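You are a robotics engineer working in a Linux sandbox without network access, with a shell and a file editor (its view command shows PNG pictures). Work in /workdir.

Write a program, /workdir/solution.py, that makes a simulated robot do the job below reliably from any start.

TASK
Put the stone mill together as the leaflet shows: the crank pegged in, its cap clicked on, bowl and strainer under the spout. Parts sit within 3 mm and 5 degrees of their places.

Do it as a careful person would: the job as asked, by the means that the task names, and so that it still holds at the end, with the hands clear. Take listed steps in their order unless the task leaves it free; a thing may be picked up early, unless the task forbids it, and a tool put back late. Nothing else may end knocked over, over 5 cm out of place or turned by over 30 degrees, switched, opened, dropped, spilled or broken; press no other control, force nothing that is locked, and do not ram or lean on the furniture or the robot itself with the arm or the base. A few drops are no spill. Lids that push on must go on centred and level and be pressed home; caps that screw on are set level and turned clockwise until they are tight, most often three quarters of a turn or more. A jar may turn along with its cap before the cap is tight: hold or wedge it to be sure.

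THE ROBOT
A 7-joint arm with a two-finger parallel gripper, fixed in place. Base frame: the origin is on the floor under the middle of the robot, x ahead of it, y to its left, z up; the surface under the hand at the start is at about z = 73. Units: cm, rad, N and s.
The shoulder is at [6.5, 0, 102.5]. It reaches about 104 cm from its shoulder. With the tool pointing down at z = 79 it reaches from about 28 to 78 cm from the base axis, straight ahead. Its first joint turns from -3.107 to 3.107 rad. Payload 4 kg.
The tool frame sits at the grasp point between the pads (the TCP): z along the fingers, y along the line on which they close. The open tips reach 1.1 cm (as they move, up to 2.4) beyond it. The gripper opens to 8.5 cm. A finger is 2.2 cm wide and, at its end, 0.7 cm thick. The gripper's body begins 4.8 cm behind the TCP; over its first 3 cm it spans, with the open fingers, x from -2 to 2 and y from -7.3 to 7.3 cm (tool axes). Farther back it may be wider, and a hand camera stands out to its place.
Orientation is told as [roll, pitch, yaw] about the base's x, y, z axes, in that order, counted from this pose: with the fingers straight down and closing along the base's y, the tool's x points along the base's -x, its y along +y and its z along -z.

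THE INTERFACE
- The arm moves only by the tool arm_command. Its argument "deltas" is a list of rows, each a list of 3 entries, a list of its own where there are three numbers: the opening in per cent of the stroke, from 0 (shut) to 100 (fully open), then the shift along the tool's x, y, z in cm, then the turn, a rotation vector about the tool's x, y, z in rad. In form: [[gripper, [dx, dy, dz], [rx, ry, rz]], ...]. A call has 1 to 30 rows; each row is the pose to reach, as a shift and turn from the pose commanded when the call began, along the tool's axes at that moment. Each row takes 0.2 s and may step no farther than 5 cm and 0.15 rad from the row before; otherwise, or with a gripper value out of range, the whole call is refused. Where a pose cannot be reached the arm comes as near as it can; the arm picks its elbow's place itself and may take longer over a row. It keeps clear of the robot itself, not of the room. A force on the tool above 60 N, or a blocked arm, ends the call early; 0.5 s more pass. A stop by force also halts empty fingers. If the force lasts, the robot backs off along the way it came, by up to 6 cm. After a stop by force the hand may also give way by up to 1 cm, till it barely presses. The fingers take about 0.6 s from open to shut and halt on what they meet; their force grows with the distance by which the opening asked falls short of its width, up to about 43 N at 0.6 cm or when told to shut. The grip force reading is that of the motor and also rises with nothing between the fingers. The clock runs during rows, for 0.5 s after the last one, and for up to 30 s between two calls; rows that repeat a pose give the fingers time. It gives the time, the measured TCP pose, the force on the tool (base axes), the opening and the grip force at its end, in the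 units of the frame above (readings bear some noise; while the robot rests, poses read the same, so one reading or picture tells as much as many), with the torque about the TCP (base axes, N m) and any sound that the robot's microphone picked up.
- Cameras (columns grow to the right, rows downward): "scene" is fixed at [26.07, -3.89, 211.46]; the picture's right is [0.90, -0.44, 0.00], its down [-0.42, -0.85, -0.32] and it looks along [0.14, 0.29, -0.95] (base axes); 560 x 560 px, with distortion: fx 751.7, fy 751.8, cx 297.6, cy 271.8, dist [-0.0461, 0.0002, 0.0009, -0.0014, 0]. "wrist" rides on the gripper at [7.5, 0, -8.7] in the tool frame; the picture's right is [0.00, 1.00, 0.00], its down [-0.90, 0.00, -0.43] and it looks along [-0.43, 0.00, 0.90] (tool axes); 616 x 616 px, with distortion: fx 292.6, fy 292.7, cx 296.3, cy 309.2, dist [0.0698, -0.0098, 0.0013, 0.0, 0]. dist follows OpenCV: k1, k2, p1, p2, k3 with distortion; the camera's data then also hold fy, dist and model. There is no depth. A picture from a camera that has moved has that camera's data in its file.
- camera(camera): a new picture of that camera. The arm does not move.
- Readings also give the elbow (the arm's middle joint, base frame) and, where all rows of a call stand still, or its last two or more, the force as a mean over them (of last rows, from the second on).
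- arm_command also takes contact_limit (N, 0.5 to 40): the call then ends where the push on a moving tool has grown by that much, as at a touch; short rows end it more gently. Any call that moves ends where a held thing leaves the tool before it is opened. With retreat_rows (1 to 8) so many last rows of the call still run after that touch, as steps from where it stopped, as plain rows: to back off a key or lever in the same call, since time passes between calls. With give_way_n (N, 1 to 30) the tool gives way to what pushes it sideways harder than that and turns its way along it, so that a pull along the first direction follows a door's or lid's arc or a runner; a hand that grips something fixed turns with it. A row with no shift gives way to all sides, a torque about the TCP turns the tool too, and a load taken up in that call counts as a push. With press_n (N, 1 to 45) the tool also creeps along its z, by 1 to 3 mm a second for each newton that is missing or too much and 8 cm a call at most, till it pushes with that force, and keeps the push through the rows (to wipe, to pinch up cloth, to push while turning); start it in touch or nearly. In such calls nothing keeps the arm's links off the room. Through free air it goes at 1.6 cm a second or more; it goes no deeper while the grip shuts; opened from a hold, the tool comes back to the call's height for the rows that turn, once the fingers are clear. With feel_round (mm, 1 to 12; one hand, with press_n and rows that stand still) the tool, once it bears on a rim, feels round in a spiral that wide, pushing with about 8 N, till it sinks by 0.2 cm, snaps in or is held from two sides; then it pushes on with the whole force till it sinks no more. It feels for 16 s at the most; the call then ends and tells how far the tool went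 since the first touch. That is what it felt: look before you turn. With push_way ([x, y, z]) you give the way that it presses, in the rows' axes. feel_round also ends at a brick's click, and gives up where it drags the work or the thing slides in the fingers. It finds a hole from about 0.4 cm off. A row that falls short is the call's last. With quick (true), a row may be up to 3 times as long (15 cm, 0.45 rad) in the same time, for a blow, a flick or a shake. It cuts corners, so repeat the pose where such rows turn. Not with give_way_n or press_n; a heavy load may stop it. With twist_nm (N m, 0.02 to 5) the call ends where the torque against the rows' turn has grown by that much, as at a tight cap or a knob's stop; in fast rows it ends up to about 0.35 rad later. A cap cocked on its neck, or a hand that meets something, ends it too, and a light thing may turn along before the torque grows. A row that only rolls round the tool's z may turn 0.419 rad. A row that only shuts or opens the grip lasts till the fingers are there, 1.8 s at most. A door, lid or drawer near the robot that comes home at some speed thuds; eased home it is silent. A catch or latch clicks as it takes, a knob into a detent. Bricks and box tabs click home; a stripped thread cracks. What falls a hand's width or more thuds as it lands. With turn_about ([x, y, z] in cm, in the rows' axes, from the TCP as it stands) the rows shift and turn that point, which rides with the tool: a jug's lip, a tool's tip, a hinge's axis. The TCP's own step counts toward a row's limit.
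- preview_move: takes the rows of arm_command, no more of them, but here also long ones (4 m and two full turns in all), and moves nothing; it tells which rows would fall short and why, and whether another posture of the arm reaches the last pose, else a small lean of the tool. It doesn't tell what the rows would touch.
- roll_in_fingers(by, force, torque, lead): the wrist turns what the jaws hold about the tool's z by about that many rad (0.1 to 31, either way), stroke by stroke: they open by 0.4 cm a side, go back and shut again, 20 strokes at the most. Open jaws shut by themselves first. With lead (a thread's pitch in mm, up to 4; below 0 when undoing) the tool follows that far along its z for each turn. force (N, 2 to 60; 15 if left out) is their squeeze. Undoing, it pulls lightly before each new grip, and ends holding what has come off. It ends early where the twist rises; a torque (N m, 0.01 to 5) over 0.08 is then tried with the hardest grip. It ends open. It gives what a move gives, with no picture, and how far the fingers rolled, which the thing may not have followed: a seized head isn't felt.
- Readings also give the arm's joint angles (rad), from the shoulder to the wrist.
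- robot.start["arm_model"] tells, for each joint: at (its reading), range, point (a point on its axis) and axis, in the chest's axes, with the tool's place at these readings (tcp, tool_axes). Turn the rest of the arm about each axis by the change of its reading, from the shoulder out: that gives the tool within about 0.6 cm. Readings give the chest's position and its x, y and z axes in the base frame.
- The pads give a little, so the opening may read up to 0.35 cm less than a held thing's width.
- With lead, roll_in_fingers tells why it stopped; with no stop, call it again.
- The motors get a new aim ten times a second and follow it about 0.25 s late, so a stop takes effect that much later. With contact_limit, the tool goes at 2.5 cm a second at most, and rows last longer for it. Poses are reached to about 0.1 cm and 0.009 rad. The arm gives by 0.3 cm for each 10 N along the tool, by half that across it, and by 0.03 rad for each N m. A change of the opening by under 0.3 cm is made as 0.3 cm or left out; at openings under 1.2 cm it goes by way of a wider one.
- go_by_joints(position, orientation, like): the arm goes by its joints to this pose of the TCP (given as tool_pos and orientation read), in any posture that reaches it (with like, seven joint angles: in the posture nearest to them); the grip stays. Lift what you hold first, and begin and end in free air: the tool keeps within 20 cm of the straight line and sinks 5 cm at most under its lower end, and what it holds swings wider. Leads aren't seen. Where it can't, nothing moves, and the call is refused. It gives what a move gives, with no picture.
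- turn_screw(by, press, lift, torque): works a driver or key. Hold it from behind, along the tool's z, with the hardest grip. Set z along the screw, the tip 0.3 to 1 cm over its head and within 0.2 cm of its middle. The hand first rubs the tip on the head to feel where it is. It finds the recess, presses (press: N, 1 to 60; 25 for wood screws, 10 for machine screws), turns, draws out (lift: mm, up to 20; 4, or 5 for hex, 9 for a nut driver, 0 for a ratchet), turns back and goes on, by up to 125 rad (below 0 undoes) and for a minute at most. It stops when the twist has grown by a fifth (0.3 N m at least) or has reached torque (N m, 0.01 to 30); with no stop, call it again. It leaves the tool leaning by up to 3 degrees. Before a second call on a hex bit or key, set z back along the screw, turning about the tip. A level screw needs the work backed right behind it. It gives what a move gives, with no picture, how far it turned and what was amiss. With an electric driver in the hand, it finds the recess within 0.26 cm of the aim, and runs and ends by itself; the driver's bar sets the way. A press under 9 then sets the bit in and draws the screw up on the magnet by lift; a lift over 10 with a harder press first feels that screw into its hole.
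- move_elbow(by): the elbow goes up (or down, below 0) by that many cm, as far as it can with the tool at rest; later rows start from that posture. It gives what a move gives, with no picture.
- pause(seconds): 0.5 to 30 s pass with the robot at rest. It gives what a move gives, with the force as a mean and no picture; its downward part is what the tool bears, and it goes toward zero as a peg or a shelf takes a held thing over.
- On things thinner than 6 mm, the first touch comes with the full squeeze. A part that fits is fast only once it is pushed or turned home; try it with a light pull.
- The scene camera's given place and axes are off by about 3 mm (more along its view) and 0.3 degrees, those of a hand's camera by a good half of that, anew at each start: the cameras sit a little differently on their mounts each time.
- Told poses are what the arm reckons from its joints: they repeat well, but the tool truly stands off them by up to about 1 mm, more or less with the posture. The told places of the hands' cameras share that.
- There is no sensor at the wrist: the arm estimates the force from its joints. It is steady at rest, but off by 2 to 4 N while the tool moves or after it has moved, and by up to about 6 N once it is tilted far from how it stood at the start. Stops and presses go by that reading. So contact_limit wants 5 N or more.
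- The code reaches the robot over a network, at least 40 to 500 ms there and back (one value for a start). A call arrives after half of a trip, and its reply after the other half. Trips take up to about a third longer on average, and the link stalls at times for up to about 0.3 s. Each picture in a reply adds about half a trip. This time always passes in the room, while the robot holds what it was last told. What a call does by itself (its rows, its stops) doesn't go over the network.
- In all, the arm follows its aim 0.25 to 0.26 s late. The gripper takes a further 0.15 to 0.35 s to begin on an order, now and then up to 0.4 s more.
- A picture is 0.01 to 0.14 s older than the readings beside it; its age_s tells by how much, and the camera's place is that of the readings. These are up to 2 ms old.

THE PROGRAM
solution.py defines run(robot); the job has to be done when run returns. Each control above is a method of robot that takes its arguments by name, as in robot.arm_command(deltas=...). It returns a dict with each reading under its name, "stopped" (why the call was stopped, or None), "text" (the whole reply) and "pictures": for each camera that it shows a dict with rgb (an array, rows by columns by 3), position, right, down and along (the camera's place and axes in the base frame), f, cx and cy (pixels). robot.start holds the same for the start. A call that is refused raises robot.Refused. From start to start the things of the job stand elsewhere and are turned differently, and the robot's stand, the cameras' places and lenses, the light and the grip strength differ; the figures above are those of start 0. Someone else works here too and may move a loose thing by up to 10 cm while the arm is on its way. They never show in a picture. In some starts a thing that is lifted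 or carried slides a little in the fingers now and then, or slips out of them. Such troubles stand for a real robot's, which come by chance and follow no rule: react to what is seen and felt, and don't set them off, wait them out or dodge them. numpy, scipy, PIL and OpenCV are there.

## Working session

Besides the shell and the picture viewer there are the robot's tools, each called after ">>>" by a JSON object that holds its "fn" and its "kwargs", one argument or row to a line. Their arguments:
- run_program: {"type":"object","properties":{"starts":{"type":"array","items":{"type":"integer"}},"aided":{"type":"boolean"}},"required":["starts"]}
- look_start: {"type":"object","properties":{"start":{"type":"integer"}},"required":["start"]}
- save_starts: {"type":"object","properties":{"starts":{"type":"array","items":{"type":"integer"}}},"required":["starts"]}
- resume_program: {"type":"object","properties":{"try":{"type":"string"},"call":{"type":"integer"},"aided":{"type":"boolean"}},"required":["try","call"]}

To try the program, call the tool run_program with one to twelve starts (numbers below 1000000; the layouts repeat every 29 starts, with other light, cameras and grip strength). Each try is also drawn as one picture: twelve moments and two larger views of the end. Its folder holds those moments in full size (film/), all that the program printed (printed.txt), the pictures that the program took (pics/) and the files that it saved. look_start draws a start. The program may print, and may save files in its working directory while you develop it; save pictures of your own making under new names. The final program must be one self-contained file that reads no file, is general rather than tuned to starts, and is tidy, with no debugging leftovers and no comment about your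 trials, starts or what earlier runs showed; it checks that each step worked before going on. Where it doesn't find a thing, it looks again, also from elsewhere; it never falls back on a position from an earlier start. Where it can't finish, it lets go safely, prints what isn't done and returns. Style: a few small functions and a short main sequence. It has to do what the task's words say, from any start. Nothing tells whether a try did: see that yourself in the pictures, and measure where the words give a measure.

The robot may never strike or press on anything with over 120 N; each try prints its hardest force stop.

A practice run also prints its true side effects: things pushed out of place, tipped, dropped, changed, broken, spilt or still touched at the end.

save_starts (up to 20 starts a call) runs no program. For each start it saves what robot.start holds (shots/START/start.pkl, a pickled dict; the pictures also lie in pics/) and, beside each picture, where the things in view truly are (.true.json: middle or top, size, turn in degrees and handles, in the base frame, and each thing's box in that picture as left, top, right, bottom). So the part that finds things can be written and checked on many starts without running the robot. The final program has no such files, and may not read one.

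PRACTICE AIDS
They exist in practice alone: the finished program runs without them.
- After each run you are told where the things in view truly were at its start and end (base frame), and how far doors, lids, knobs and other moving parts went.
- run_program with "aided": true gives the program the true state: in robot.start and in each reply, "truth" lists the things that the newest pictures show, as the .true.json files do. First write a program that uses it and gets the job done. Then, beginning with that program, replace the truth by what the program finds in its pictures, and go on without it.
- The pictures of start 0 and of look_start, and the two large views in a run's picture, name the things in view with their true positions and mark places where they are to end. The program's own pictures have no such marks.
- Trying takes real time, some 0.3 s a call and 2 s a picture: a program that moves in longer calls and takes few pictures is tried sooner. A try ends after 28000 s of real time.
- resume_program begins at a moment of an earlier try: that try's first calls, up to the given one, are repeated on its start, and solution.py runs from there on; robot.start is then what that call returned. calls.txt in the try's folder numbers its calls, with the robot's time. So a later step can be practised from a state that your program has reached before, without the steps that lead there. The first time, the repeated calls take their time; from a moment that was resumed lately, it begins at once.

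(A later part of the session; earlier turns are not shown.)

>>> {"fn": "run_program", "kwargs": {
  "starts": [197,198,199,200,201,202,203,204,205,206,207,208],
  "aided": false
}}

```text
start 197: the program ran to its end; ended at 1028 s after 460 calls; force stops 0; side effects: none; picture: runs/052_start197/film.png
truly, at the start (base frame, cm): mill bed middle [49.5, 43.5, 78.9], turned -48.0 degrees; bronze bush middle [27.1, 58.2, 74.1], turned 90.0 degrees; pivot pin middle [15.6, 46.4, 75.6], turned -44.0 degrees; upper millstone middle [33.3, 66.9, 75.7], turned -169.0 degrees; crank arm middle [16.5, 36.0, 74.0], turned -49.0 degrees; locking peg middle [32.7, 32.8, 75.1], turned 59.0 degrees; crank spindle middle [21.6, 40.6, 77.7], turned -44.0 degrees; crank grip middle [21.5, 64.2, 75.5], turned -126.0 degrees; bean hopper middle [25.2, 37.1, 76.5], turned -44.0 degrees; soy milk bowl middle [65.5, 20.2, 75.1], turned 149.0 degrees; strainer middle [50.2, 14.8, 74.4], turned -134.0 degrees; spindle cap middle [31.0, 55.4, 73.7], turned -46.0 degrees; peg block middle [20.6, 41.5, 74.2], turned -44.0 degrees; red cake box right lid wing middle [0.4, 57.9, 73.1], turned to 0.0 degrees (shut 90.0, open 0.0); red cake box lid flap middle [13.4, 57.7, 73.1], turned to 0.0 degrees (shut 90.0, open 0.0)
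truly, at the end (base frame, cm): mill bed middle [49.5, 43.5, 78.9], turned -48.0 degrees; upper millstone middle [46.0, 47.5, 87.5], turned -47.0 degrees; crank arm middle [41.4, 52.5, 87.9], turned -48.0 degrees; locking peg middle [43.5, 50.0, 89.4], turned 67.0 degrees; crank grip middle [39.3, 54.8, 91.8], turned -109.0 degrees; bean hopper middle [47.9, 45.5, 91.3], turned -59.0 degrees; soy milk bowl middle [55.6, 36.8, 76.6], turned -157.0 degrees; strainer middle [56.6, 35.6, 78.2], turned -48.0 degrees; spindle cap middle [39.3, 54.8, 95.2], turned -113.0 degrees; peg block middle [20.6, 41.5, 74.2], turned -44.0 degrees; red cake box lid flap middle [13.4, 57.7, 73.1], turned to 0.0 degrees (shut 90.0, open 0.0)
truly, parts that move: red cake box right lid wing turns from 90 (shut) to 0 (open) degrees: 0 at the start, 0 to 0 on the way, 0 at the end; red cake box lid flap turns from 90 (shut) to 0 (open) degrees: 0 at the start, 0 to 0 on the way, 0 at the end; red cake box left lid wing turns from 90 (shut) to 0 (open) degrees: 0 at the start, 0 to 0 on the way, 0 at the end; red cake box lid turns from 90 (shut) to 0 (open) degrees: 0 at the start, 0 to 0 on the way, 0 at the end
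crank: it is not where it was
The mill is put together.

start 198: the program ran to its end; ended at 767 s after 384 calls; force stops 0; side effects: none; picture: runs/052_start198/film.png
truly, at the start (base frame, cm): mill bed middle [50.3, 41.4, 78.9], turned 55.0 degrees; bronze bush middle [38.2, 25.8, 74.1], turned -1.0 degrees; pivot pin middle [18.2, 44.4, 75.6], turned -45.0 degrees; upper millstone middle [37.4, 63.5, 75.7], turned 66.0 degrees; crank arm middle [21.1, 32.4, 74.0], turned 128.0 degrees; locking peg middle [27.1, 47.6, 75.1], turned 105.0 degrees; crank spindle middle [24.2, 38.5, 77.7], turned -45.0 degrees; crank grip middle [31.7, 24.5, 75.5], turned 88.0 degrees; bean hopper middle [20.3, 60.3, 75.6], turned -125.0 degrees; soy milk bowl middle [78.3, 21.4, 75.1], turned -12.0 degrees; strainer middle [65.1, 10.3, 74.4], turned 92.0 degrees; spindle cap middle [53.7, 22.6, 73.7], turned 83.0 degrees; peg block middle [23.2, 39.5, 74.2], turned -45.0 degrees; red cake box lid flap middle [16.9, 57.1, 73.1], turned to -0.0 degrees (shut 90.0, open 0.0); red cake box right lid wing middle [4.1, 54.8, 73.2], turned to 0.0 degrees (shut 90.0, open 0.0); red cake box lid middle [8.9, 62.5, 73.2], turned to 0.0 degrees (shut 90.0, open 0.0)
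truly, at the end (base frame, cm): mill bed middle [50.3, 41.4, 78.9], turned 55.0 degrees; upper millstone middle [47.2, 37.0, 87.5], turned 54.0 degrees; crank arm middle [43.3, 31.6, 87.9], turned 54.0 degrees; locking peg middle [45.2, 34.2, 89.4], turned 74.0 degrees; crank spindle middle [41.6, 29.1, 91.1], turned -81.0 degrees; crank grip middle [41.6, 29.0, 91.8], turned 90.0 degrees; bean hopper middle [48.9, 39.2, 91.3], turned -152.0 degrees; soy milk bowl middle [55.5, 48.8, 76.6], turned -21.0 degrees; strainer middle [56.4, 50.0, 78.2], turned 55.0 degrees; spindle cap middle [41.5, 29.0, 95.2], turned 159.0 degrees; peg block middle [23.2, 39.5, 74.2], turned -45.0 degrees; red cake box lid flap middle [16.9, 57.1, 73.2], turned to -0.0 degrees (shut 90.0, open 0.0); red cake box right lid wing middle [4.1, 54.8, 73.2], turned to -0.0 degrees (shut 90.0, open 0.0); mill leaflet middle [68.2, 63.1, 86.3], turned -46.0 degrees
truly, parts that move: red cake box lid flap turns from 90 (shut) to 0 (open) degrees: -0 at the start, -0 to -0 on the way, -0 at the end; red cake box right lid wing turns from 90 (shut) to 0 (open) degrees: 0 at the start, 0 to 0 on the way, -0 at the end; red cake box lid turns from 90 (shut) to 0 (open) degrees: 0 at the start, 0 to 0 on the way, 0 at the end; red cake box left lid wing turns from 90 (shut) to 0 (open) degrees: 0 at the start, 0 to 0 on the way, 0 at the end
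The mill is put together.

start 199: the program ran to its end; ended at 726 s after 382 calls; force stops 0; side effects: none; picture: runs/052_start199/film.png
truly, at the start (base frame, cm): mill bed middle [51.9, 37.6, 78.9], turned -49.0 degrees; bronze bush middle [50.9, 17.8, 74.1], turned -133.0 degrees; pivot pin middle [27.6, 40.5, 75.6], turned -45.0 degrees; upper millstone middle [36.4, 57.8, 75.7], turned 45.0 degrees; crank arm middle [25.2, 28.6, 74.0], turned -49.0 degrees; locking peg middle [43.7, 26.5, 75.1], turned 178.0 degrees; crank spindle middle [33.5, 34.6, 77.7], turned -45.0 degrees; crank grip middle [17.9, 35.6, 75.5], turned 124.0 degrees; bean hopper middle [34.1, 16.5, 75.3], turned 40.0 degrees; soy milk bowl middle [75.2, 22.2, 75.1], turned 139.0 degrees; strainer middle [65.0, 11.7, 74.4], turned 85.0 degrees; spindle cap middle [47.6, 10.5, 73.7], turned -107.0 degrees
truly, at the end (base frame, cm): mill bed middle [51.9, 37.6, 78.9], turned -49.0 degrees; upper millstone middle [48.4, 41.6, 87.5], turned -47.0 degrees; crank arm middle [43.9, 46.7, 87.9], turned -49.0 degrees; locking peg middle [46.0, 44.2, 89.4], turned -173.0 degrees; crank grip middle [41.9, 49.0, 91.8], turned 93.0 degrees; bean hopper middle [50.3, 39.7, 91.3], turned 57.0 degrees; soy milk bowl middle [58.0, 30.7, 76.6], turned 169.0 degrees; strainer middle [59.0, 29.6, 78.2], turned -49.0 degrees; spindle cap middle [41.8, 49.1, 95.2], turned -69.0 degrees; peg block middle [32.5, 35.5, 74.2], turned -45.0 degrees; red cake box lid flap middle [20.5, 50.6, 73.1], turned to 0.0 degrees (shut 90.0, open 0.0); red cake box lid middle [13.7, 57.4, 73.1], turned to 0.0 degrees (shut 90.0, open 0.0); red cake box left lid wing middle [20.3, 63.7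, 73.1], turned to 0.0 degrees (shut 90.0, open 0.0); red cake box right lid wing middle [7.5, 50.8, 73.1], turned to 0.0 degrees (shut 90.0, open 0.0)
truly, parts that move: red cake box lid flap turns from 90 (shut) to 0 (open) degrees: 0 at the start, 0 to 0 on the way, 0 at the end; red cake box right lid wing turns from 90 (shut) to 0 (open) degrees: 0 at the start, 0 to 0 on the way, 0 at the end; red cake box lid turns from 90 (shut) to 0 (open) degrees: 0 at the start, 0 to 0 on the way, 0 at the end; red cake box left lid wing turns from 90 (shut) to 0 (open) degrees: 0 at the start, 0 to 0 on the way, 0 at the end
bush: it is not where it was
The mill is put together.

start 200: the program ran to its end; ended at 722 s after 381 calls; force stops 0; side effects: none; picture: runs/052_start200/film.png
truly, at the start (base frame, cm): mill bed middle [51.5, 36.1, 78.9], turned -135.0 degrees; bronze bush middle [33.9, 46.8, 74.1], turned -75.0 degrees; pivot pin middle [19.4, 41.5, 75.6], turned -47.0 degrees; upper millstone middle [40.3, 64.1, 75.7], turned -37.0 degrees; crank arm middle [38.1, 50.9, 74.0], turned -54.0 degrees; locking peg middle [15.7, 35.7, 75.1], turned -148.0 degrees; crank spindle middle [25.1, 35.3, 77.7], turned -47.0 degrees; crank grip middle [30.6, 40.1, 75.5], turned 35.0 degrees; bean hopper middle [8.2, 41.8, 75.6], turned 60.0 degrees; soy milk bowl middle [66.0, 22.5, 75.1], turned -141.0 degrees; strainer middle [54.5, 10.2, 74.4], turned 56.0 degrees; spindle cap middle [20.2, 30.6, 73.7], turned -69.0 degrees; red cake box lid flap middle [11.5, 43.2, 73.1], turned to -0.0 degrees (shut 90.0, open 0.0); red cake box lid middle [6.2, 51.2, 73.1], turned to -0.0 degrees (shut 90.0, open 0.0); red cake box right lid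 wing middle [-1.2, 45.9, 73.1], turned to -0.0 degrees (shut 90.0, open 0.0); red cake box left lid wing middle [13.9, 56.0, 73.1], turned to 0.0 degrees (shut 90.0, open 0.0)
truly, at the end (base frame, cm): mill bed middle [51.5, 36.1, 78.9], turned -135.0 degrees; upper millstone middle [55.3, 39.9, 87.5], turned -135.0 degrees; crank arm middle [60.0, 44.7, 87.9], turned -135.0 degrees; locking peg middle [57.8, 42.4, 89.4], turned -179.0 degrees; crank grip middle [62.2, 46.8, 91.8], turned 78.0 degrees; bean hopper middle [53.4, 38.1, 91.3], turned 3.0 degrees; soy milk bowl middle [45.0, 29.6, 76.6], turned -147.0 degrees; strainer middle [43.9, 28.5, 78.2], turned -135.0 degrees; spindle cap middle [62.2, 46.9, 95.2], turned 142.0 degrees; peg block middle [24.1, 36.3, 74.2], turned -47.0 degrees; red cake box lid flap middle [11.5, 43.2, 73.1], turned to -0.0 degrees (shut 90.0, open 0.0); red cake box left lid wing middle [13.9, 56.0, 73.2], turned to -0.0 degrees (shut 90.0, open 0.0); red cake box lid middle [6.2, 51.2, 73.2], turned to 0.0 degrees (shut 90.0, open 0.0)
truly, parts that move: red cake box lid flap turns from 90 (shut) to 0 (open) degrees: -0 at the start, -0 to -0 on the way, -0 at the end; red cake box lid turns from 90 (shut) to 0 (open) degrees: -0 at the start, -0 to -0 on the way, 0 at the end; red cake box right lid wing turns from 90 (shut) to 0 (open) degrees: -0 at the start, -0 to -0 on the way, -0 at the end; red cake box left lid wing turns from 90 (shut) to 0 (open) degrees: 0 at the start, 0 to 0 on the way, -0 at the end; red cake box left back ear turns from 90 (shut) to 0 (open) degrees: 0 at the start, 0 to 0 on the way, 0 at the end
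grip: it is not where it was
The mill is put together.

start 201: the program ran to its end; ended at 770 s after 349 calls; force stops 0; side effects: none; picture: runs/052_start201/film.png
truly, at the start (base frame, cm): mill bed middle [55.6, 45.1, 78.9], turned -44.0 degrees; bronze bush middle [37.8, 29.2, 74.1], turned -4.0 degrees; pivot pin middle [31.8, 46.2, 75.6], turned -41.0 degrees; upper millstone middle [36.9, 61.0, 75.7], turned 124.0 degrees; crank arm middle [25.6, 51.4, 74.0], turned 40.0 degrees; locking peg middle [52.1, 21.8, 75.1], turned 177.0 degrees; crank spindle middle [38.1, 40.6, 77.7], turned -41.0 degrees; crank grip middle [19.7, 43.2, 75.5], turned -160.0 degrees; bean hopper middle [25.1, 34.6, 75.3], turned 26.0 degrees; soy milk bowl middle [72.6, 25.2, 75.1], turned 73.0 degrees; strainer middle [62.6, 5.5, 74.4], turned -45.0 degrees; spindle cap middle [46.1, 30.4, 73.7], turned 164.0 degrees; red cake box lid flap middle [20.5, 57.7, 73.1], turned to 0.0 degrees (shut 90.0, open 0.0); red cake box right lid wing middle [7.5, 57.9, 73.1], turned to 0.0 degrees (shut 90.0, open 0.0); peg block middle [37.0, 41.5, 74.2], turned -41.0 degrees; red cake box lid middle [13.7, 64.5, 73.1], turned to 0.0 degrees (shut 90.0, open 0.0)
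truly, at the end (base frame, cm): mill bed middle [55.6, 45.1, 78.9], turned -44.0 degrees; upper millstone middle [51.7, 48.9, 87.5], turned -43.0 degrees; crank arm middle [46.8, 53.6, 87.9], turned -44.0 degrees; locking peg middle [49.1, 51.3, 89.4], turned -153.0 degrees; crank grip middle [44.7, 55.7, 91.8], turned -141.0 degrees; bean hopper middle [53.7, 47.1, 91.3], turned -2.0 degrees; soy milk bowl middle [62.2, 38.8, 76.6], turned 88.0 degrees; strainer middle [63.3, 37.9, 78.2], turned -44.0 degrees; spindle cap middle [44.6, 55.8, 95.2], turned -148.0 degrees; peg block middle [36.9, 41.6, 74.2], turned -41.0 degrees; red cake box lid flap middle [20.5, 57.7, 73.1], turned to 0.0 degrees (shut 90.0, open 0.0); mill leaflet middle [75.7, 53.9, 86.3], turned -45.0 degrees; red cake box lid middle [13.7, 64.5, 73.1], turned to 0.0 degrees (shut 90.0, open 0.0); red cake box left lid wing middle [20.3, 70.7, 73.1], turned to 0.0 degrees (shut 90.0, open 0.0)
truly, parts that move: red cake box lid flap turns from 90 (shut) to 0 (open) degrees: 0 at the start, 0 to 0 on the way, 0 at the end; red cake box right lid wing turns from 90 (shut) to 0 (open) degrees: 0 at the start, 0 to 0 on the way, 0 at the end; red cake box lid turns from 90 (shut) to 0 (open) degrees: 0 at the start, 0 to 0 on the way, 0 at the end; red cake box left lid wing turns from 90 (shut) to 0 (open) degrees: 0 at the start, 0 to 0 on the way, 0 at the end
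The mill is put together.

start 202: the program ran to its end; ended at 706 s after 383 calls; force stops 0; side effects: none; picture: runs/052_start202/film.png
truly, at the start (base frame, cm): mill bed middle [53.3, 34.3, 78.9], turned -34.0 degrees; bronze bush middle [31.8, 45.1, 74.1], turned 16.0 degrees; pivot pin middle [20.8, 33.0, 75.6], turned -30.0 degrees; upper millstone middle [43.1, 59.8, 75.7], turned 124.0 degrees; crank arm middle [37.1, 18.9, 74.0], turned -164.0 degrees; locking peg middle [27.6, 49.5, 75.1], turned -45.0 degrees; crank spindle middle [28.0, 28.7, 77.7], turned -30.0 degrees; crank grip middle [46.7, 17.8, 75.5], turned -145.0 degrees; bean hopper middle [16.5, 37.5, 75.3], turned -134.0 degrees; soy milk bowl middle [71.7, 18.4, 75.1], turned 105.0 degrees; strainer middle [60.6, -2.7, 74.4], turned -22.0 degrees; spindle cap middle [52.8, 7.6, 73.7], turned 166.0 degrees
truly, at the end (base frame, cm): mill bed middle [53.3, 34.3, 78.9], turned -34.0 degrees; upper millstone middle [48.8, 37.4, 87.5], turned -33.0 degrees; crank arm middle [43.3, 41.1, 87.9], turned -35.0 degrees; locking peg middle [45.9, 39.3, 89.4], turned -64.0 degrees; crank grip middle [40.7, 42.9, 91.8], turned -110.0 degrees; bean hopper middle [51.1, 35.9, 91.3], turned -166.0 degrees; soy milk bowl middle [60.9, 29.1, 76.6], turned 119.0 degrees; strainer middle [62.1, 28.2, 78.2], turned -34.0 degrees; spindle cap middle [40.7, 42.9, 95.2], turned -165.0 degrees; peg block middle [26.8, 29.4, 74.2], turned -30.0 degrees; red cake box lid flap middle [20.5, 50.6, 73.1], turned to 0.0 degrees (shut 90.0, open 0.0); red cake box lid middle [13.7, 57.5, 73.1], turned to 0.0 degrees (shut 90.0, open 0.0); red cake box right lid wing middle [7.5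, 50.8, 73.1], turned to 0.0 degrees (shut 90.0, open 0.0); red cake box left lid wing middle [20.3, 63.7, 73.1], turned to 0.0 degrees (shut 90.0, open 0.0)
truly, parts that move: red cake box lid flap turns from 90 (shut) to 0 (open) degrees: 0 at the start, 0 to 0 on the way, 0 at the end; red cake box right lid wing turns from 90 (shut) to 0 (open) degrees: 0 at the start, 0 to 0 on the way, 0 at the end; red cake box lid turns from 90 (shut) to 0 (open) degrees: 0 at the start, 0 to 0 on the way, 0 at the end; red cake box left lid wing turns from 90 (shut) to 0 (open) degrees: 0 at the start, 0 to 0 on the way, 0 at the end
stone: it is not where it was
The mill is put together.

start 203: the program ran to its end; ended at 693 s after 374 calls; force stops 0; side effects: none; picture: runs/052_start203/film.png
truly, at the start (base frame, cm): mill bed middle [49.1, 40.1, 78.9], turned -49.0 degrees; bronze bush middle [42.6, 16.1, 74.1], turned 60.0 degrees; pivot pin middle [19.8, 47.4, 75.6], turned -42.0 degrees; upper millstone middle [38.4, 63.6, 75.7], turned 175.0 degrees; crank arm middle [23.5, 26.6, 74.0], turned 156.0 degrees; locking peg middle [17.9, 34.3, 75.1], turned 3.0 degrees; crank spindle middle [26.1, 41.8, 77.7], turned -42.0 degrees; crank grip middle [38.7, 19.6, 75.5], turned -168.0 degrees; bean hopper middle [10.4, 43.1, 75.3], turned -134.0 degrees; soy milk bowl middle [69.2, 14.6, 75.1], turned -1.0 degrees; strainer middle [51.9, 10.4, 74.4], turned -148.0 degrees; spindle cap middle [47.2, 23.2, 73.7], turned 10.0 degrees
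truly, at the end (base frame, cm): mill bed middle [49.1, 40.1, 78.9], turned -49.0 degrees; upper millstone middle [45.6, 44.2, 87.5], turned -49.0 degrees; crank arm middle [41.2, 49.3, 87.9], turned -50.0 degrees; locking peg middle [43.3, 46.8, 89.4], turned -15.0 degrees; crank grip middle [39.2, 51.6, 91.8], turned -82.0 degrees; bean hopper middle [47.4, 42.2, 91.3], turned 175.0 degrees; soy milk bowl middle [55.1, 33.1, 76.6], turned 74.0 degrees; strainer middle [56.1, 32.0, 78.2], turned -50.0 degrees; spindle cap middle [39.2, 51.7, 95.2], turned 34.0 degrees; peg block middle [24.9, 42.7, 74.2], turned -41.0 degrees; red cake box lid flap middle [17.0, 54.2, 73.1], turned to 0.0 degrees (shut 90.0, open 0.0); red cake box lid middle [10.2, 61.0, 73.1], turned to 0.0 degrees (shut 90.0, open 0.0); red cake box right lid wing middle [3.9, 54.3, 73.1], turned to 0.0 degrees (shut 90.0, open 0.0); red cake box left lid wing middle [16.8, 67.2, 73.1], turned to 0.0 degrees (shut 90.0, open 0.0)
truly, parts that move: red cake box lid flap turns from 90 (shut) to 0 (open) degrees: 0 at the start, 0 to 0 on the way, 0 at the end; red cake box right lid wing turns from 90 (shut) to 0 (open) degrees: 0 at the start, 0 to 0 on the way, 0 at the end; red cake box left lid wing turns from 90 (shut) to 0 (open) degrees: 0 at the start, 0 to 0 on the way, 0 at the end; red cake box lid turns from 90 (shut) to 0 (open) degrees: 0 at the start, 0 to 0 on the way, 0 at the end
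The mill is put together.

start 204: the program ran to its end; ended at 867 s after 420 calls; force stops 0; side effects: none; picture: runs/052_start204/film.png
truly, at the start (base frame, cm): mill bed middle [49.0, 47.7, 78.9], turned -52.0 degrees; bronze bush middle [33.2, 38.7, 74.1], turned -51.0 degrees; pivot pin middle [18.2, 51.5, 75.6], turned -45.0 degrees; upper millstone middle [32.5, 69.6, 75.7], turned 122.0 degrees; crank arm middle [33.8, 27.4, 74.0], turned -81.0 degrees; locking peg middle [23.4, 58.0, 75.1], turned 165.0 degrees; crank spindle middle [24.2, 45.5, 77.7], turned -45.0 degrees; crank grip middle [54.3, 23.1, 75.5], turned 59.0 degrees; bean hopper middle [13.8, 53.6, 75.5], turned 120.0 degrees; soy milk bowl middle [68.8, 31.3, 75.1], turned -83.0 degrees; strainer middle [51.8, 11.5, 74.4], turned 132.0 degrees; spindle cap middle [48.3, 21.2, 73.7], turned -135.0 degrees; red cake box right lid wing middle [-0.8, 58.9, 73.2], turned to 0.0 degrees (shut 90.0, open 0.0); red cake box lid flap middle [12.0, 56.7, 73.2], turned to -0.0 degrees (shut 90.0, open 0.0); red cake box lid middle [6.4, 64.5, 73.2], turned to 0.0 degrees (shut 90.0, open 0.0); peg block middle [23.2, 46.5, 74.2], turned -45.0 degrees
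truly, at the end (base frame, cm): mill bed middle [49.0, 47.7, 78.9], turned -52.0 degrees; upper millstone middle [45.7, 52.1, 87.5], turned -52.0 degrees; crank arm middle [41.5, 57.4, 87.9], turned -52.0 degrees; locking peg middle [43.5, 54.8, 89.4], turned 150.0 degrees; crank spindle middle [39.6, 59.8, 91.1], turned -37.0 degrees; crank grip middle [39.6, 59.9, 91.8], turned 125.0 degrees; bean hopper middle [47.4, 49.9, 91.3], turned -176.0 degrees; soy milk bowl middle [54.5, 40.5, 76.6], turned -73.0 degrees; strainer middle [55.5, 39.3, 78.2], turned -53.0 degrees; spindle cap middle [39.6, 59.9, 95.2], turned -73.0 degrees; peg block middle [23.2, 46.5, 74.2], turned -45.0 degrees; red cake box lid flap middle [12.0, 56.7, 73.2], turned to -0.0 degrees (shut 90.0, open 0.0); red cake box left lid wing middle [13.9, 69.6, 73.2], turned to 0.0 degrees (shut 90.0, open 0.0); red cake box lid middle [6.4, 64.5, 73.2], turned to 0.0 degrees (shut 90.0, open 0.0); mill leaflet middle [71.2, 63.9, 86.3], turned -48.0 degrees
truly, parts that move: red cake box right lid wing turns from 90 (shut) to 0 (open) degrees: 0 at the start, 0 to 0 on the way, 0 at the end; red cake box lid flap turns from 90 (shut) to 0 (open) degrees: -0 at the start, -0 to -0 on the way, -0 at the end; red cake box lid turns from 90 (shut) to 0 (open) degrees: 0 at the start, 0 to 0 on the way, 0 at the end; red cake box left lid wing turns from 90 (shut) to 0 (open) degrees: 0 at the start, 0 to 0 on the way, 0 at the end
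pin: these have been moved: hopper
pin: these have been moved: hopper
The mill is put together.

start 205: the program ran to its end; ended at 731 s after 334 calls; force stops 0; side effects: none; picture: runs/052_start205/film.png
truly, at the start (base frame, cm): mill bed middle [68.9, -13.6, 78.9], turned -91.0 degrees; bronze bush middle [53.1, -13.1, 74.1], turned 74.0 degrees; pivot pin middle [44.6, 19.9, 75.6], turned -92.0 degrees; upper millstone middle [73.3, 15.1, 75.7], turned -82.0 degrees; crank arm middle [45.7, -4.4, 74.0], turned 71.0 degrees; locking peg middle [51.3, 2.2, 75.1], turned -27.0 degrees; crank spindle middle [44.3, 11.5, 77.7], turned -92.0 degrees; crank grip middle [55.7, 12.3, 75.5], turned -118.0 degrees; bean hopper middle [45.8, 27.5, 75.6], turned -145.0 degrees; soy milk bowl middle [71.5, -39.6, 75.1], turned -68.0 degrees; strainer middle [48.4, -33.5, 74.4], turned 85.0 degrees; spindle cap middle [59.7, -34.6, 73.7], turned -134.0 degrees; peg block middle [44.3, 12.9, 74.2], turned -92.0 degrees; red cake box lid flap middle [48.3, 26.6, 73.1], turned to -0.0 degrees (shut 90.0, open 0.0)
truly, at the end (base frame, cm): mill bed middle [68.9, -13.6, 78.9], turned -91.0 degrees; upper millstone middle [69.0, -8.1, 87.5], turned -89.0 degrees; crank arm middle [69.0, -1.4, 87.9], turned -91.0 degrees; locking peg middle [69.0, -4.6, 89.4], turned -40.0 degrees; crank grip middle [69.1, 1.6, 91.8], turned -97.0 degrees; bean hopper middle [69.0, -10.9, 91.3], turned 171.0 degrees; soy milk bowl middle [68.8, -22.8, 76.6], turned 18.0 degrees; strainer middle [68.9, -24.3, 78.2], turned -90.0 degrees; spindle cap middle [69.1, 1.8, 95.2], turned -103.0 degrees; peg block middle [44.3, 12.8, 74.2], turned -92.0 degrees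; mill leaflet middle [94.2, -0.6, 86.3], turned -93.0 degrees; red cake box lid flap middle [48.3, 26.6, 73.1], turned to -0.0 degrees (shut 90.0, open 0.0)
truly, parts that move: red cake box lid flap turns from 90 (shut) to 0 (open) degrees: -0 at the start, -0 to -0 on the way, -0 at the end; red cake box right lid wing turns from 90 (shut) to 0 (open) degrees: 0 at the start, 0 to 0 on the way, 0 at the end; red cake box lid turns from 90 (shut) to 0 (open) degrees: -0 at the start, -0 to -0 on the way, 0 at the end; red cake box left lid wing turns from 90 (shut) to 0 (open) degrees: 0 at the start, 0 to 0 on the way, 0 at the end
The mill is put together.

start 206: the program ran to its end; ended at 727 s after 340 calls; force stops 0; side effects: none; picture: runs/052_start206/film.png
truly, at the start (base frame, cm): mill bed middle [54.7, 44.3, 78.9], turned -45.0 degrees; bronze bush middle [36.5, 45.0, 74.1], turned -17.0 degrees; pivot pin middle [27.1, 44.9, 75.6], turned -43.0 degrees; upper millstone middle [40.0, 63.5, 75.7], turned -125.0 degrees; crank arm middle [60.2, 20.9, 74.0], turned -109.0 degrees; locking peg middle [31.6, 26.2, 75.1], turned -125.0 degrees; crank spindle middle [33.2, 39.2, 77.7], turned -43.0 degrees; crank grip middle [47.3, 17.0, 75.5], turned -42.0 degrees; bean hopper middle [20.7, 49.8, 75.6], turned -80.0 degrees; soy milk bowl middle [78.1, 16.9, 75.1], turned 31.0 degrees; strainer middle [66.6, 3.8, 74.4], turned 159.0 degrees; spindle cap middle [29.1, 32.0, 73.7], turned 118.0 degrees; peg block middle [32.2, 40.1, 74.2], turned -43.0 degrees
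truly, at the end (base frame, cm): mill bed middle [54.7, 44.3, 78.9], turned -45.0 degrees; upper millstone middle [50.9, 48.1, 87.5], turned -45.0 degrees; crank arm middle [46.2, 52.9, 87.9], turned -46.0 degrees; locking peg middle [48.5, 50.6, 89.4], turned -112.0 degrees; crank spindle middle [44.1, 55.1, 91.1], turned -44.0 degrees; crank grip middle [44.1, 55.1, 91.8], turned -6.0 degrees; bean hopper middle [52.9, 46.2, 91.3], turned -112.0 degrees; soy milk bowl middle [61.3, 37.8, 76.6], turned 127.0 degrees; strainer middle [62.4, 36.8, 78.2], turned -45.0 degrees; spindle cap middle [44.0, 55.1, 95.2], turned 149.0 degrees; peg block middle [32.1, 40.1, 74.2], turned -43.0 degrees; red cake box lid flap middle [23.9, 54.4, 73.1], turned to -0.0 degrees (shut 90.0, open 0.0); red cake box lid middle [16.0, 59.9, 73.1], turned to -0.0 degrees (shut 90.0, open 0.0); red cake box right lid wing middle [11.1, 52.3, 73.2], turned to 0.0 degrees (shut 90.0, open 0.0); red cake box left lid wing middle [21.5, 67.2, 73.1], turned to 0.0 degrees (shut 90.0, open 0.0); yellow mooncake middle [29.7, 76.8, 74.9], turned 6.0 degrees
truly, parts that move: red cake box right lid wing turns from 90 (shut) to 0 (open) degrees: 0 at the start, 0 to 0 on the way, 0 at the end; red cake box lid flap turns from 90 (shut) to 0 (open) degrees: -0 at the start, -0 to -0 on the way, -0 at the end; red cake box lid turns from 90 (shut) to 0 (open) degrees: -0 at the start, -0 to -0 on the way, -0 at the end; red cake box left lid wing turns from 90 (shut) to 0 (open) degrees: 0 at the start, 0 to 0 on the way, 0 at the end
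The mill is put together.

start 207: the program ran to its end; ended at 642 s after 342 calls; force stops 0; side effects: none; picture: runs/052_start207/film.png
truly, at the start (base frame, cm): mill bed middle [54.6, 38.0, 78.9], turned -46.0 degrees; bronze bush middle [49.7, 19.7, 74.1], turned 58.0 degrees; pivot pin middle [31.6, 39.9, 75.6], turned -41.0 degrees; upper millstone middle [43.4, 62.7, 75.7], turned 76.0 degrees; crank arm middle [33.7, 25.9, 74.0], turned -59.0 degrees; locking peg middle [36.9, 55.7, 75.1], turned 170.0 degrees; crank spindle middle [38.0, 34.4, 77.7], turned -41.0 degrees; crank grip middle [45.1, 14.5, 75.5], turned 138.0 degrees; bean hopper middle [16.9, 42.4, 75.3], turned -23.0 degrees; soy milk bowl middle [77.6, 21.8, 75.1], turned 58.0 degrees; strainer middle [63.1, 8.3, 74.4], turned -111.0 degrees; spindle cap middle [38.8, 18.9, 73.7], turned -110.0 degrees; red cake box right lid wing middle [11.0, 54.3, 73.1], turned to 0.0 degrees (shut 90.0, open 0.0); red cake box lid flap middle [24.0, 54.2, 73.1], turned to 0.0 degrees (shut 90.0, open 0.0); red cake box right back ear middle [2.9, 61.0, 73.1], turned to 0.0 degrees (shut 90.0, open 0.0); red cake box lid middle [17.2, 61.0, 73.1], turned to 0.0 degrees (shut 90.0, open 0.0)
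truly, at the end (base frame, cm): mill bed middle [54.6, 38.0, 78.9], turned -46.0 degrees; upper millstone middle [50.9, 41.9, 87.5], turned -45.0 degrees; crank arm middle [46.2, 46.8, 87.9], turned -47.0 degrees; locking peg middle [48.4, 44.4, 89.4], turned 151.0 degrees; crank grip middle [44.1, 49.0, 91.8], turned -153.0 degrees; bean hopper middle [52.7, 39.9, 91.3], turned -58.0 degrees; soy milk bowl middle [61.0, 31.5, 76.6], turned 108.0 degrees; strainer middle [62.0, 30.4, 78.2], turned -46.0 degrees; spindle cap middle [44.0, 49.1, 95.2], turned -93.0 degrees; peg block middle [36.9, 35.3, 74.2], turned -41.0 degrees; red cake box lid flap middle [24.0, 54.2, 73.1], turned to 0.0 degrees (shut 90.0, open 0.0); red cake box lid middle [17.2, 61.0, 73.1], turned to 0.0 degrees (shut 90.0, open 0.0); red cake box right lid wing middle [11.0, 54.3, 73.1], turned to 0.0 degrees (shut 90.0, open 0.0); red cake box left lid wing middle [23.8, 67.2, 73.1], turned to 0.0 degrees (shut 90.0, open 0.0); mill leaflet middle [79.2, 48.4, 86.3], turned -38.0 degrees
truly, parts that move: red cake box right lid wing turns from 90 (shut) to 0 (open) degrees: 0 at the start, 0 to 0 on the way, 0 at the end; red cake box lid flap turns from 90 (shut) to 0 (open) degrees: 0 at the start, 0 to 0 on the way, 0 at the end; red cake box right back ear turns from 90 (shut) to 0 (open) degrees: 0 at the start, 0 to 0 on the way, 0 at the end; red cake box lid turns from 90 (shut) to 0 (open) degrees: 0 at the start, 0 to 0 on the way, 0 at the end; red cake box left lid wing turns from 90 (shut) to 0 (open) degrees: 0 at the start, 0 to 0 on the way, 0 at the end
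The mill is put together.

start 208: the program ran to its end; ended at 828 s after 388 calls; force stops 0; side effects: none; picture: runs/052_start208/film.png
truly, at the start (base frame, cm): mill bed middle [60.4, 32.0, 78.9], turned -137.0 degrees; bronze bush middle [31.9, 40.2, 74.1], turned 12.0 degrees; pivot pin middle [25.4, 38.1, 75.6], turned -44.0 degrees; upper millstone middle [39.7, 48.2, 75.7], turned -85.0 degrees; crank arm middle [41.7, 19.9, 74.0], turned -108.0 degrees; locking peg middle [31.7, 56.1, 75.1], turned 167.0 degrees; crank spindle middle [31.5, 32.3, 77.7], turned -44.0 degrees; crank grip middle [46.6, 38.0, 75.5], turned -153.0 degrees; bean hopper middle [23.4, 27.4, 75.3], turned 26.0 degrees; soy milk bowl middle [73.7, 18.4, 75.1], turned 125.0 degrees; strainer middle [54.3, 3.0, 74.4], turned -15.0 degrees; spindle cap middle [67.8, 12.2, 73.7], turned 42.0 degrees; red cake box right lid wing middle [11.0, 47.3, 73.1], turned to 0.0 degrees (shut 90.0, open 0.0); red cake box lid middle [17.2, 53.9, 73.1], turned to 0.0 degrees (shut 90.0, open 0.0); red cake box right back ear middle [2.9, 54.0, 73.1], turned to 0.0 degrees (shut 90.0, open 0.0); red cake box lid flap middle [24.0, 47.1, 73.1], turned to 0.0 degrees (shut 90.0, open 0.0)
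truly, at the end (base frame, cm): mill bed middle [60.4, 32.0, 78.9], turned -137.0 degrees; upper millstone middle [64.3, 35.7, 87.5], turned -137.0 degrees; crank arm middle [69.3, 40.3, 87.9], turned -137.0 degrees; locking peg middle [66.9, 38.1, 89.4], turned 129.0 degrees; crank grip middle [71.5, 42.4, 91.8], turned -165.0 degrees; bean hopper middle [62.4, 33.8, 91.3], turned 0.0 degrees; soy milk bowl middle [53.7, 25.7, 76.6], turned 122.0 degrees; strainer middle [52.6, 24.6, 78.2], turned -137.0 degrees; spindle cap middle [71.6, 42.5, 95.2], turned 55.0 degrees; peg block middle [30.5, 33.2, 74.2], turned -44.0 degrees; red cake box lid flap middle [24.0, 47.1, 73.1], turned to 0.0 degrees (shut 90.0, open 0.0); mill leaflet middle [79.3, 51.0, 86.3], turned -45.0 degrees; red cake box left lid wing middle [23.9, 60.1, 73.1], turned to 0.0 degrees (shut 90.0, open 0.0); red cake box lid middle [17.2, 53.9, 73.1], turned to 0.0 degrees (shut 90.0, open 0.0)
truly, parts that move: red cake box right lid wing turns from 90 (shut) to 0 (open) degrees: 0 at the start, 0 to 0 on the way, 0 at the end; red cake box lid turns from 90 (shut) to 0 (open) degrees: 0 at the start, 0 to 0 on the way, 0 at the end; red cake box right back ear turns from 90 (shut) to 0 (open) degrees: 0 at the start, 0 to 0 on the way, 0 at the end; red cake box lid flap turns from 90 (shut) to 0 (open) degrees: 0 at the start, 0 to 0 on the way, 0 at the end; red cake box left lid wing turns from 90 (shut) to 0 (open) degrees: 0 at the start, 0 to 0 on the way, 0 at the end
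crank: it slipped out of the fingers
The mill is put together.
```

```bash
cd /workdir && cmp solution.py /tmp/solution_052.py && echo same && cat > /tmp/e052.txt <<'EOF'
197 49.5 43.5 -48 46.0 47.5 -47 41.4 52.5 -48 43.5 50.0 39.3 54.8 47.9 45.5 55.6 36.8 56.6 35.6 -48 39.3 54.8
198 50.3 41.4 55 47.2 37.0 54 43.3 31.6 54 45.2 34.2 41.6 29.0 48.9 39.2 55.5 48.8 56.4 50.0 55 41.5 29.0
199 51.9 37.6 -49 48.4 41.6 -47 43.9 46.7 -49 46.0 44.2 41.9 49.0 50.3 39.7 58.0 30.7 59.0 29.6 -49 41.8 49.1
200 51.5 36.1 -135 55.3 39.9 -135 60.0 44.7 -135 57.8 42.4 62.2 46.8 53.4 38.1 45.0 29.6 43.9 28.5 -135 62.2 46.9
201 55.6 45.1 -44 51.7 48.9 -43 46.8 53.6 -44 49.1 51.3 44.7 55.7 53.7 47.1 62.2 38.8 63.3 37.9 -44 44.6 55.8
202 53.3 34.3 -34 48.8 37.4 -33 43.3 41.1 -35 45.9 39.3 40.7 42.9 51.1 35.9 60.9 29.1 62.1 28.2 -34 40.7 42.9
203 49.1 40.1 -49 45.6 44.2 -49 41.2 49.3 -50 43.3 46.8 39.2 51.6 47.4 42.2 55.1 33.1 56.1 32.0 -50 39.2 51.7
204 49.0 47.7 -52 45.7 52.1 -52 41.5 57.4 -52 43.5 54.8 39.6 59.9 47.4 49.9 54.5 40.5 55.5 39.3 -53 39.6 59.9
205 68.9 -13.6 -91 69.0 -8.1 -89 69.0 -1.4 -91 69.0 -4.6 69.1 1.6 69.0 -10.9 68.8 -22.8 68.9 -24.3 -90 69.1 1.8
206 54.7 44.3 -45 50.9 48.1 -45 46.2 52.9 -46 48.5 50.6 44.1 55.1 52.9 46.2 61.3 37.8 62.4 36.8 -45 44.0 55.1
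207 54.6 38.0 -46 50.9 41.9 -45 46.2 46.8 -47 48.4 44.4 44.1 49.0 52.7 39.9 61.0 31.5 62.0 30.4 -46 44.0 49.1
208 60.4 32.0 -137 64.3 35.7 -137 69.3 40.3 -137 66.9 38.1 71.5 42.4 62.4 33.8 53.7 25.7 52.6 24.6 -137 71.6 42.5
EOF
python dev/ends.py /tmp/e052.txt; echo; python dev/ends2.py /tmp/e052.txt; echo; cat dev/ends.py dev/ends2.py; ls runs | tail -14
```

```text
same
197 worst rel. parent: stone 0.20 | rel. bed as told: hopper 0.29 | within yaw rounding: hopper 0.28 | worst turn 1.0 1.0
198 worst rel. parent: grip 0.16 | rel. bed as told: peg 0.23 | within yaw rounding: peg 0.23 | worst turn 1.0 0.0
199 worst rel. parent: crank 0.20 | rel. bed as told: hopper 0.24 | within yaw rounding: hopper 0.24 | worst turn 2.0 2.0
200 worst rel. parent: stone 0.13 | rel. bed as told: grip 0.15 | within yaw rounding: grip 0.15 | worst turn 0.0 0.0
201 worst rel. parent: strainer 0.14 | rel. bed as told: strainer 0.23 | within yaw rounding: strainer 0.19 | worst turn 1.0 1.0
202 worst rel. parent: crank 0.14 | rel. bed as told: strainer 0.14 | within yaw rounding: crank 0.13 | worst turn 1.0 2.0
203 worst rel. parent: stone 0.12 | rel. bed as told: peg 0.19 | within yaw rounding: peg 0.19 | worst turn 1.0 1.0
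204 worst rel. parent: bowl 0.17 | rel. bed as told: bowl 0.17 | within yaw rounding: bowl 0.14 | worst turn 1.0 0.0
205 worst rel. parent: cap 0.15 | rel. bed as told: strainer 0.19 | within yaw rounding: cap 0.13 | worst turn 2.0 2.0
206 worst rel. parent: stone 0.13 | rel. bed as told: peg 0.22 | within yaw rounding: peg 0.21 | worst turn 1.0 1.0
207 worst rel. parent: crank 0.16 | rel. bed as told: peg 0.14 | within yaw rounding: peg 0.14 | worst turn 1.0 2.0
208 worst rel. parent: stone 0.13 | rel. bed as told: peg 0.14 | within yaw rounding: peg 0.14 | worst turn 0.0 0.0

197 stone +.19 +.09 crank +.11 +.03 cap -.02 +.01 hoppe +.24 +.15 bowl -.14 +.03 strai -.08 -.03 y +0.9 -0.1 | hopper 0.29 !!
198 stone +.12 +.03 crank +.18 +.14 cap -.00 +.12 hoppe +.19 -.11 bowl -.16 -.03 strai -.16 -.08 y -1.1 -1.1 | peg 0.24 
199 stone +.18 -.02 crank +.10 -.07 cap -.11 -.08 hoppe +.17 +.17 bowl +.01 +.08 strai -.00 +.11 y +2.0 +0.0 | hopper 0.24 
200 stone +.13 +.01 crank +.13 -.06 cap -.00 -.06 hoppe +.04 -.07 bowl -.01 -.01 strai +.05 -.01 y -0.1 -0.1 | crank 0.14 
201 stone +.06 +.05 crank -.01 +.06 cap -.15 +.13 hoppe +.04 +.13 bowl -.08 +.01 strai -.16 +.12 y +0.7 -0.3 | strainer 0.20 
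202 stone +.04 +.01 crank +.13 -.04 cap -.06 -.03 hoppe +.08 +.08 bowl +.01 +.01 strai +.01 -.06 y +1.4 -0.6 | crank 0.13 
203 stone +.11 +.01 crank +.09 -.00 cap -.05 +.04 hoppe +.10 +.08 bowl +.02 -.00 strai +.01 +.04 y +0.4 -0.6 | peg 0.19 
204 stone +.00 +.08 crank -.04 -.01 cap -.20 +.02 hoppe +.08 +.08 bowl -.14 -.05 strai -.08 +.01 y +0.3 +0.3 | grip 0.20 
205 stone -.00 +.04 crank +.02 -.04 cap -.20 +.03 hoppe +.10 +.07 bowl +.00 +.00 strai -.00 +.12 y +1.6 -0.4 | cap 0.20 
206 stone +.13 +.01 crank +.13 +.09 cap -.00 +.09 hoppe +.18 +.07 bowl +.06 +.06 strai +.05 +.12 y -0.1 -1.1 | peg 0.23 
207 stone +.12 +.02 crank +.05 +.02 cap -.15 +.02 hoppe +.11 -.06 bowl -.08 +.13 strai -.09 +.09 y +1.3 -0.7 | bowl 0.15 
208 stone +.12 -.03 crank +.05 +.03 cap -.15 -.00 hoppe +.11 +.05 bowl -.00 +.01 strai +.05 +.06 y -0.2 -0.2 | cap 0.15 
stone mean [0.1  0.02] sd [0.06 0.03]
crank mean [0.08 0.01] sd [0.06 0.06]
peg mean [ 0.15 -0.02] sd [0.06 0.06]
grip mean [-0.    0.03] sd [0.07 0.06]
cap mean [-0.09  0.02] sd [0.07 0.06]
hopper mean [0.12 0.05] sd [0.06 0.08]
bowl mean [-0.04  0.02] sd [0.07 0.05]
strainer mean [-0.03  0.04] sd [0.07 0.07]

"""ends.py FILE: rows 'start bed(x y yaw) stone(x y yaw) crank(x y yaw) peg grip hopper bowl (x y each) strainer(x y yaw) cap(x y)'."""
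import sys,numpy as np
NOM=dict(stone=0,crank=-6.72,peg=-3.55,grip=-9.78,hopper=2.7,bowl=14.7,strainer=14.7+1.5,cap=-9.78)
PAR=dict(stone='bed',crank='stone',peg='stone',grip='crank',hopper='stone',bowl='bed',strainer='bowl',cap='crank')
for line in open(sys.argv[1]):
    v=[float(a) for a in line.split()]; s=int(v.pop(0)); P={}; Yw={}
    for n in 'bed stone crank peg grip hopper bowl strainer cap'.split():
        P[n]=np.array([v.pop(0),v.pop(0)])
        if n in('bed','stone','crank','strainer'): Yw[n]=v.pop(0)
    h=lambda a: np.array([np.cos(np.radians(a)),np.sin(np.radians(a))])
    N=dict(NOM,bed=5.5)
    # the bed's yaw is told to 1 degree; take the best value within that rounding
    def offs(y): return {n:np.linalg.norm(P[n]-P['bed']-(N[n]-5.5)*h(y)) for n in NOM}
    told=offs(Yw['bed']); best=min((offs(Yw['bed']+d) for d in np.linspace(-.5,.5,11)),key=lambda o:max(o.values()))
    rel={n:np.linalg.norm(P[n]-P[p]-(N[n]-N[p])*h(Yw.get(p,Yw['bed']))) for n,p in PAR.items()}
    w=lambda o:'%s %.2f'%(max(o,key=o.get),max(o.values()))
    print(s,'worst rel. parent:',w(rel),'| rel. bed as told:',w(told),'| within yaw rounding:',w(best),'| worst turn',max(abs(Yw[n]-Yw['bed']) for n in Yw),abs(Yw['crank']-Yw['stone']))
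"""Offsets in the bed's frame, with the bed's yaw refined per layout. Args: files of rows as for ends.py, or run names."""
import sys,pickle,os,numpy as np
Yw=pickle.load(open('/tmp/yaws.pkl','rb'))
NOM=dict(stone=0,crank=-6.72,peg=-3.55,grip=-9.70,cap=-9.70,hopper=2.7,bowl=14.7,strainer=16.2)
rows=[]
for a in sys.argv[1:]:
    if os.path.isfile(a):
        for line in open(a):
            v=[float(x) for x in line.split()]; s=int(v.pop(0)); P={}; W={}
            for n in 'bed stone crank peg grip hopper bowl strainer cap'.split():
                P[n]=np.array([v.pop(0),v.pop(0)])
                if n in('bed','stone','crank','strainer'): W[n]=v.pop(0)
            rows.append((s,P,W))
    else:
        T=pickle.load(open(f'/workdir/runs/{a}/looks.pkl','rb'))['looks'][-1]['true']
        if T: rows.append((int(a.split('start')[1]),{n:np.array(t['centre'][:2]) for n,t in T.items()},{n:t['yaw'] for n,t in T.items()}))
A=[]
for s,P,W in rows:
    y=np.radians(W['bed']+np.clip(Yw.get((s%29,W['bed']),[0,0])[0]+0.08,-.5,.5)); R=np.array([[np.cos(y),-np.sin(y)],[np.sin(y),np.cos(y)]])
    O={n:(P[n]-P['bed'])@R-[NOM[n]-5.5,0] for n in NOM}; A.append(list(O.values())); w=max(O,key=lambda n:np.linalg.norm(O[n]))
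    print('%3d'%s,' '.join('%s %+.2f %+.2f'%(n[:5],*O[n]) for n in ('stone','crank','cap','hopper','bowl','strainer')).replace('0.','.'),'y %+.1f %+.1f'%(W['stone']-np.degrees(y),W['crank']-np.degrees(y)),'| %s %.2f'%(w,np.linalg.norm(O[w])),'!!'*int(np.linalg.norm(O[w])>.28))
np.set_printoptions(precision=2,suppress=True); A=np.array(A)
for k,n in enumerate(NOM): print(n,'mean',A[:,k].mean(0),'sd',A[:,k].std(0))
051_start196
052_start197
052_start198
052_start199
052_start200
052_start201
052_start202
052_start203
052_start204
052_start205
052_start206
052_start207
052_start208
resume.py
```

```bash
cd /workdir && for d in runs/052_start*; do echo "== $d"; cat $d/printed.txt | head -30; done
```

```text
== runs/052_start197
crank: it is not where it was
The mill is put together.
== runs/052_start198
The mill is put together.
== runs/052_start199
bush: it is not where it was
The mill is put together.
== runs/052_start200
grip: it is not where it was
The mill is put together.
== runs/052_start201
The mill is put together.
== runs/052_start202
stone: it is not where it was
The mill is put together.
== runs/052_start203
The mill is put together.
== runs/052_start204
pin: these have been moved: hopper
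pin: these have been moved: hopper
The mill is put together.
== runs/052_start205
The mill is put together.
== runs/052_start206
The mill is put together.
== runs/052_start207
The mill is put together.
== runs/052_start208
crank: it slipped out of the fingers
The mill is put together.
```

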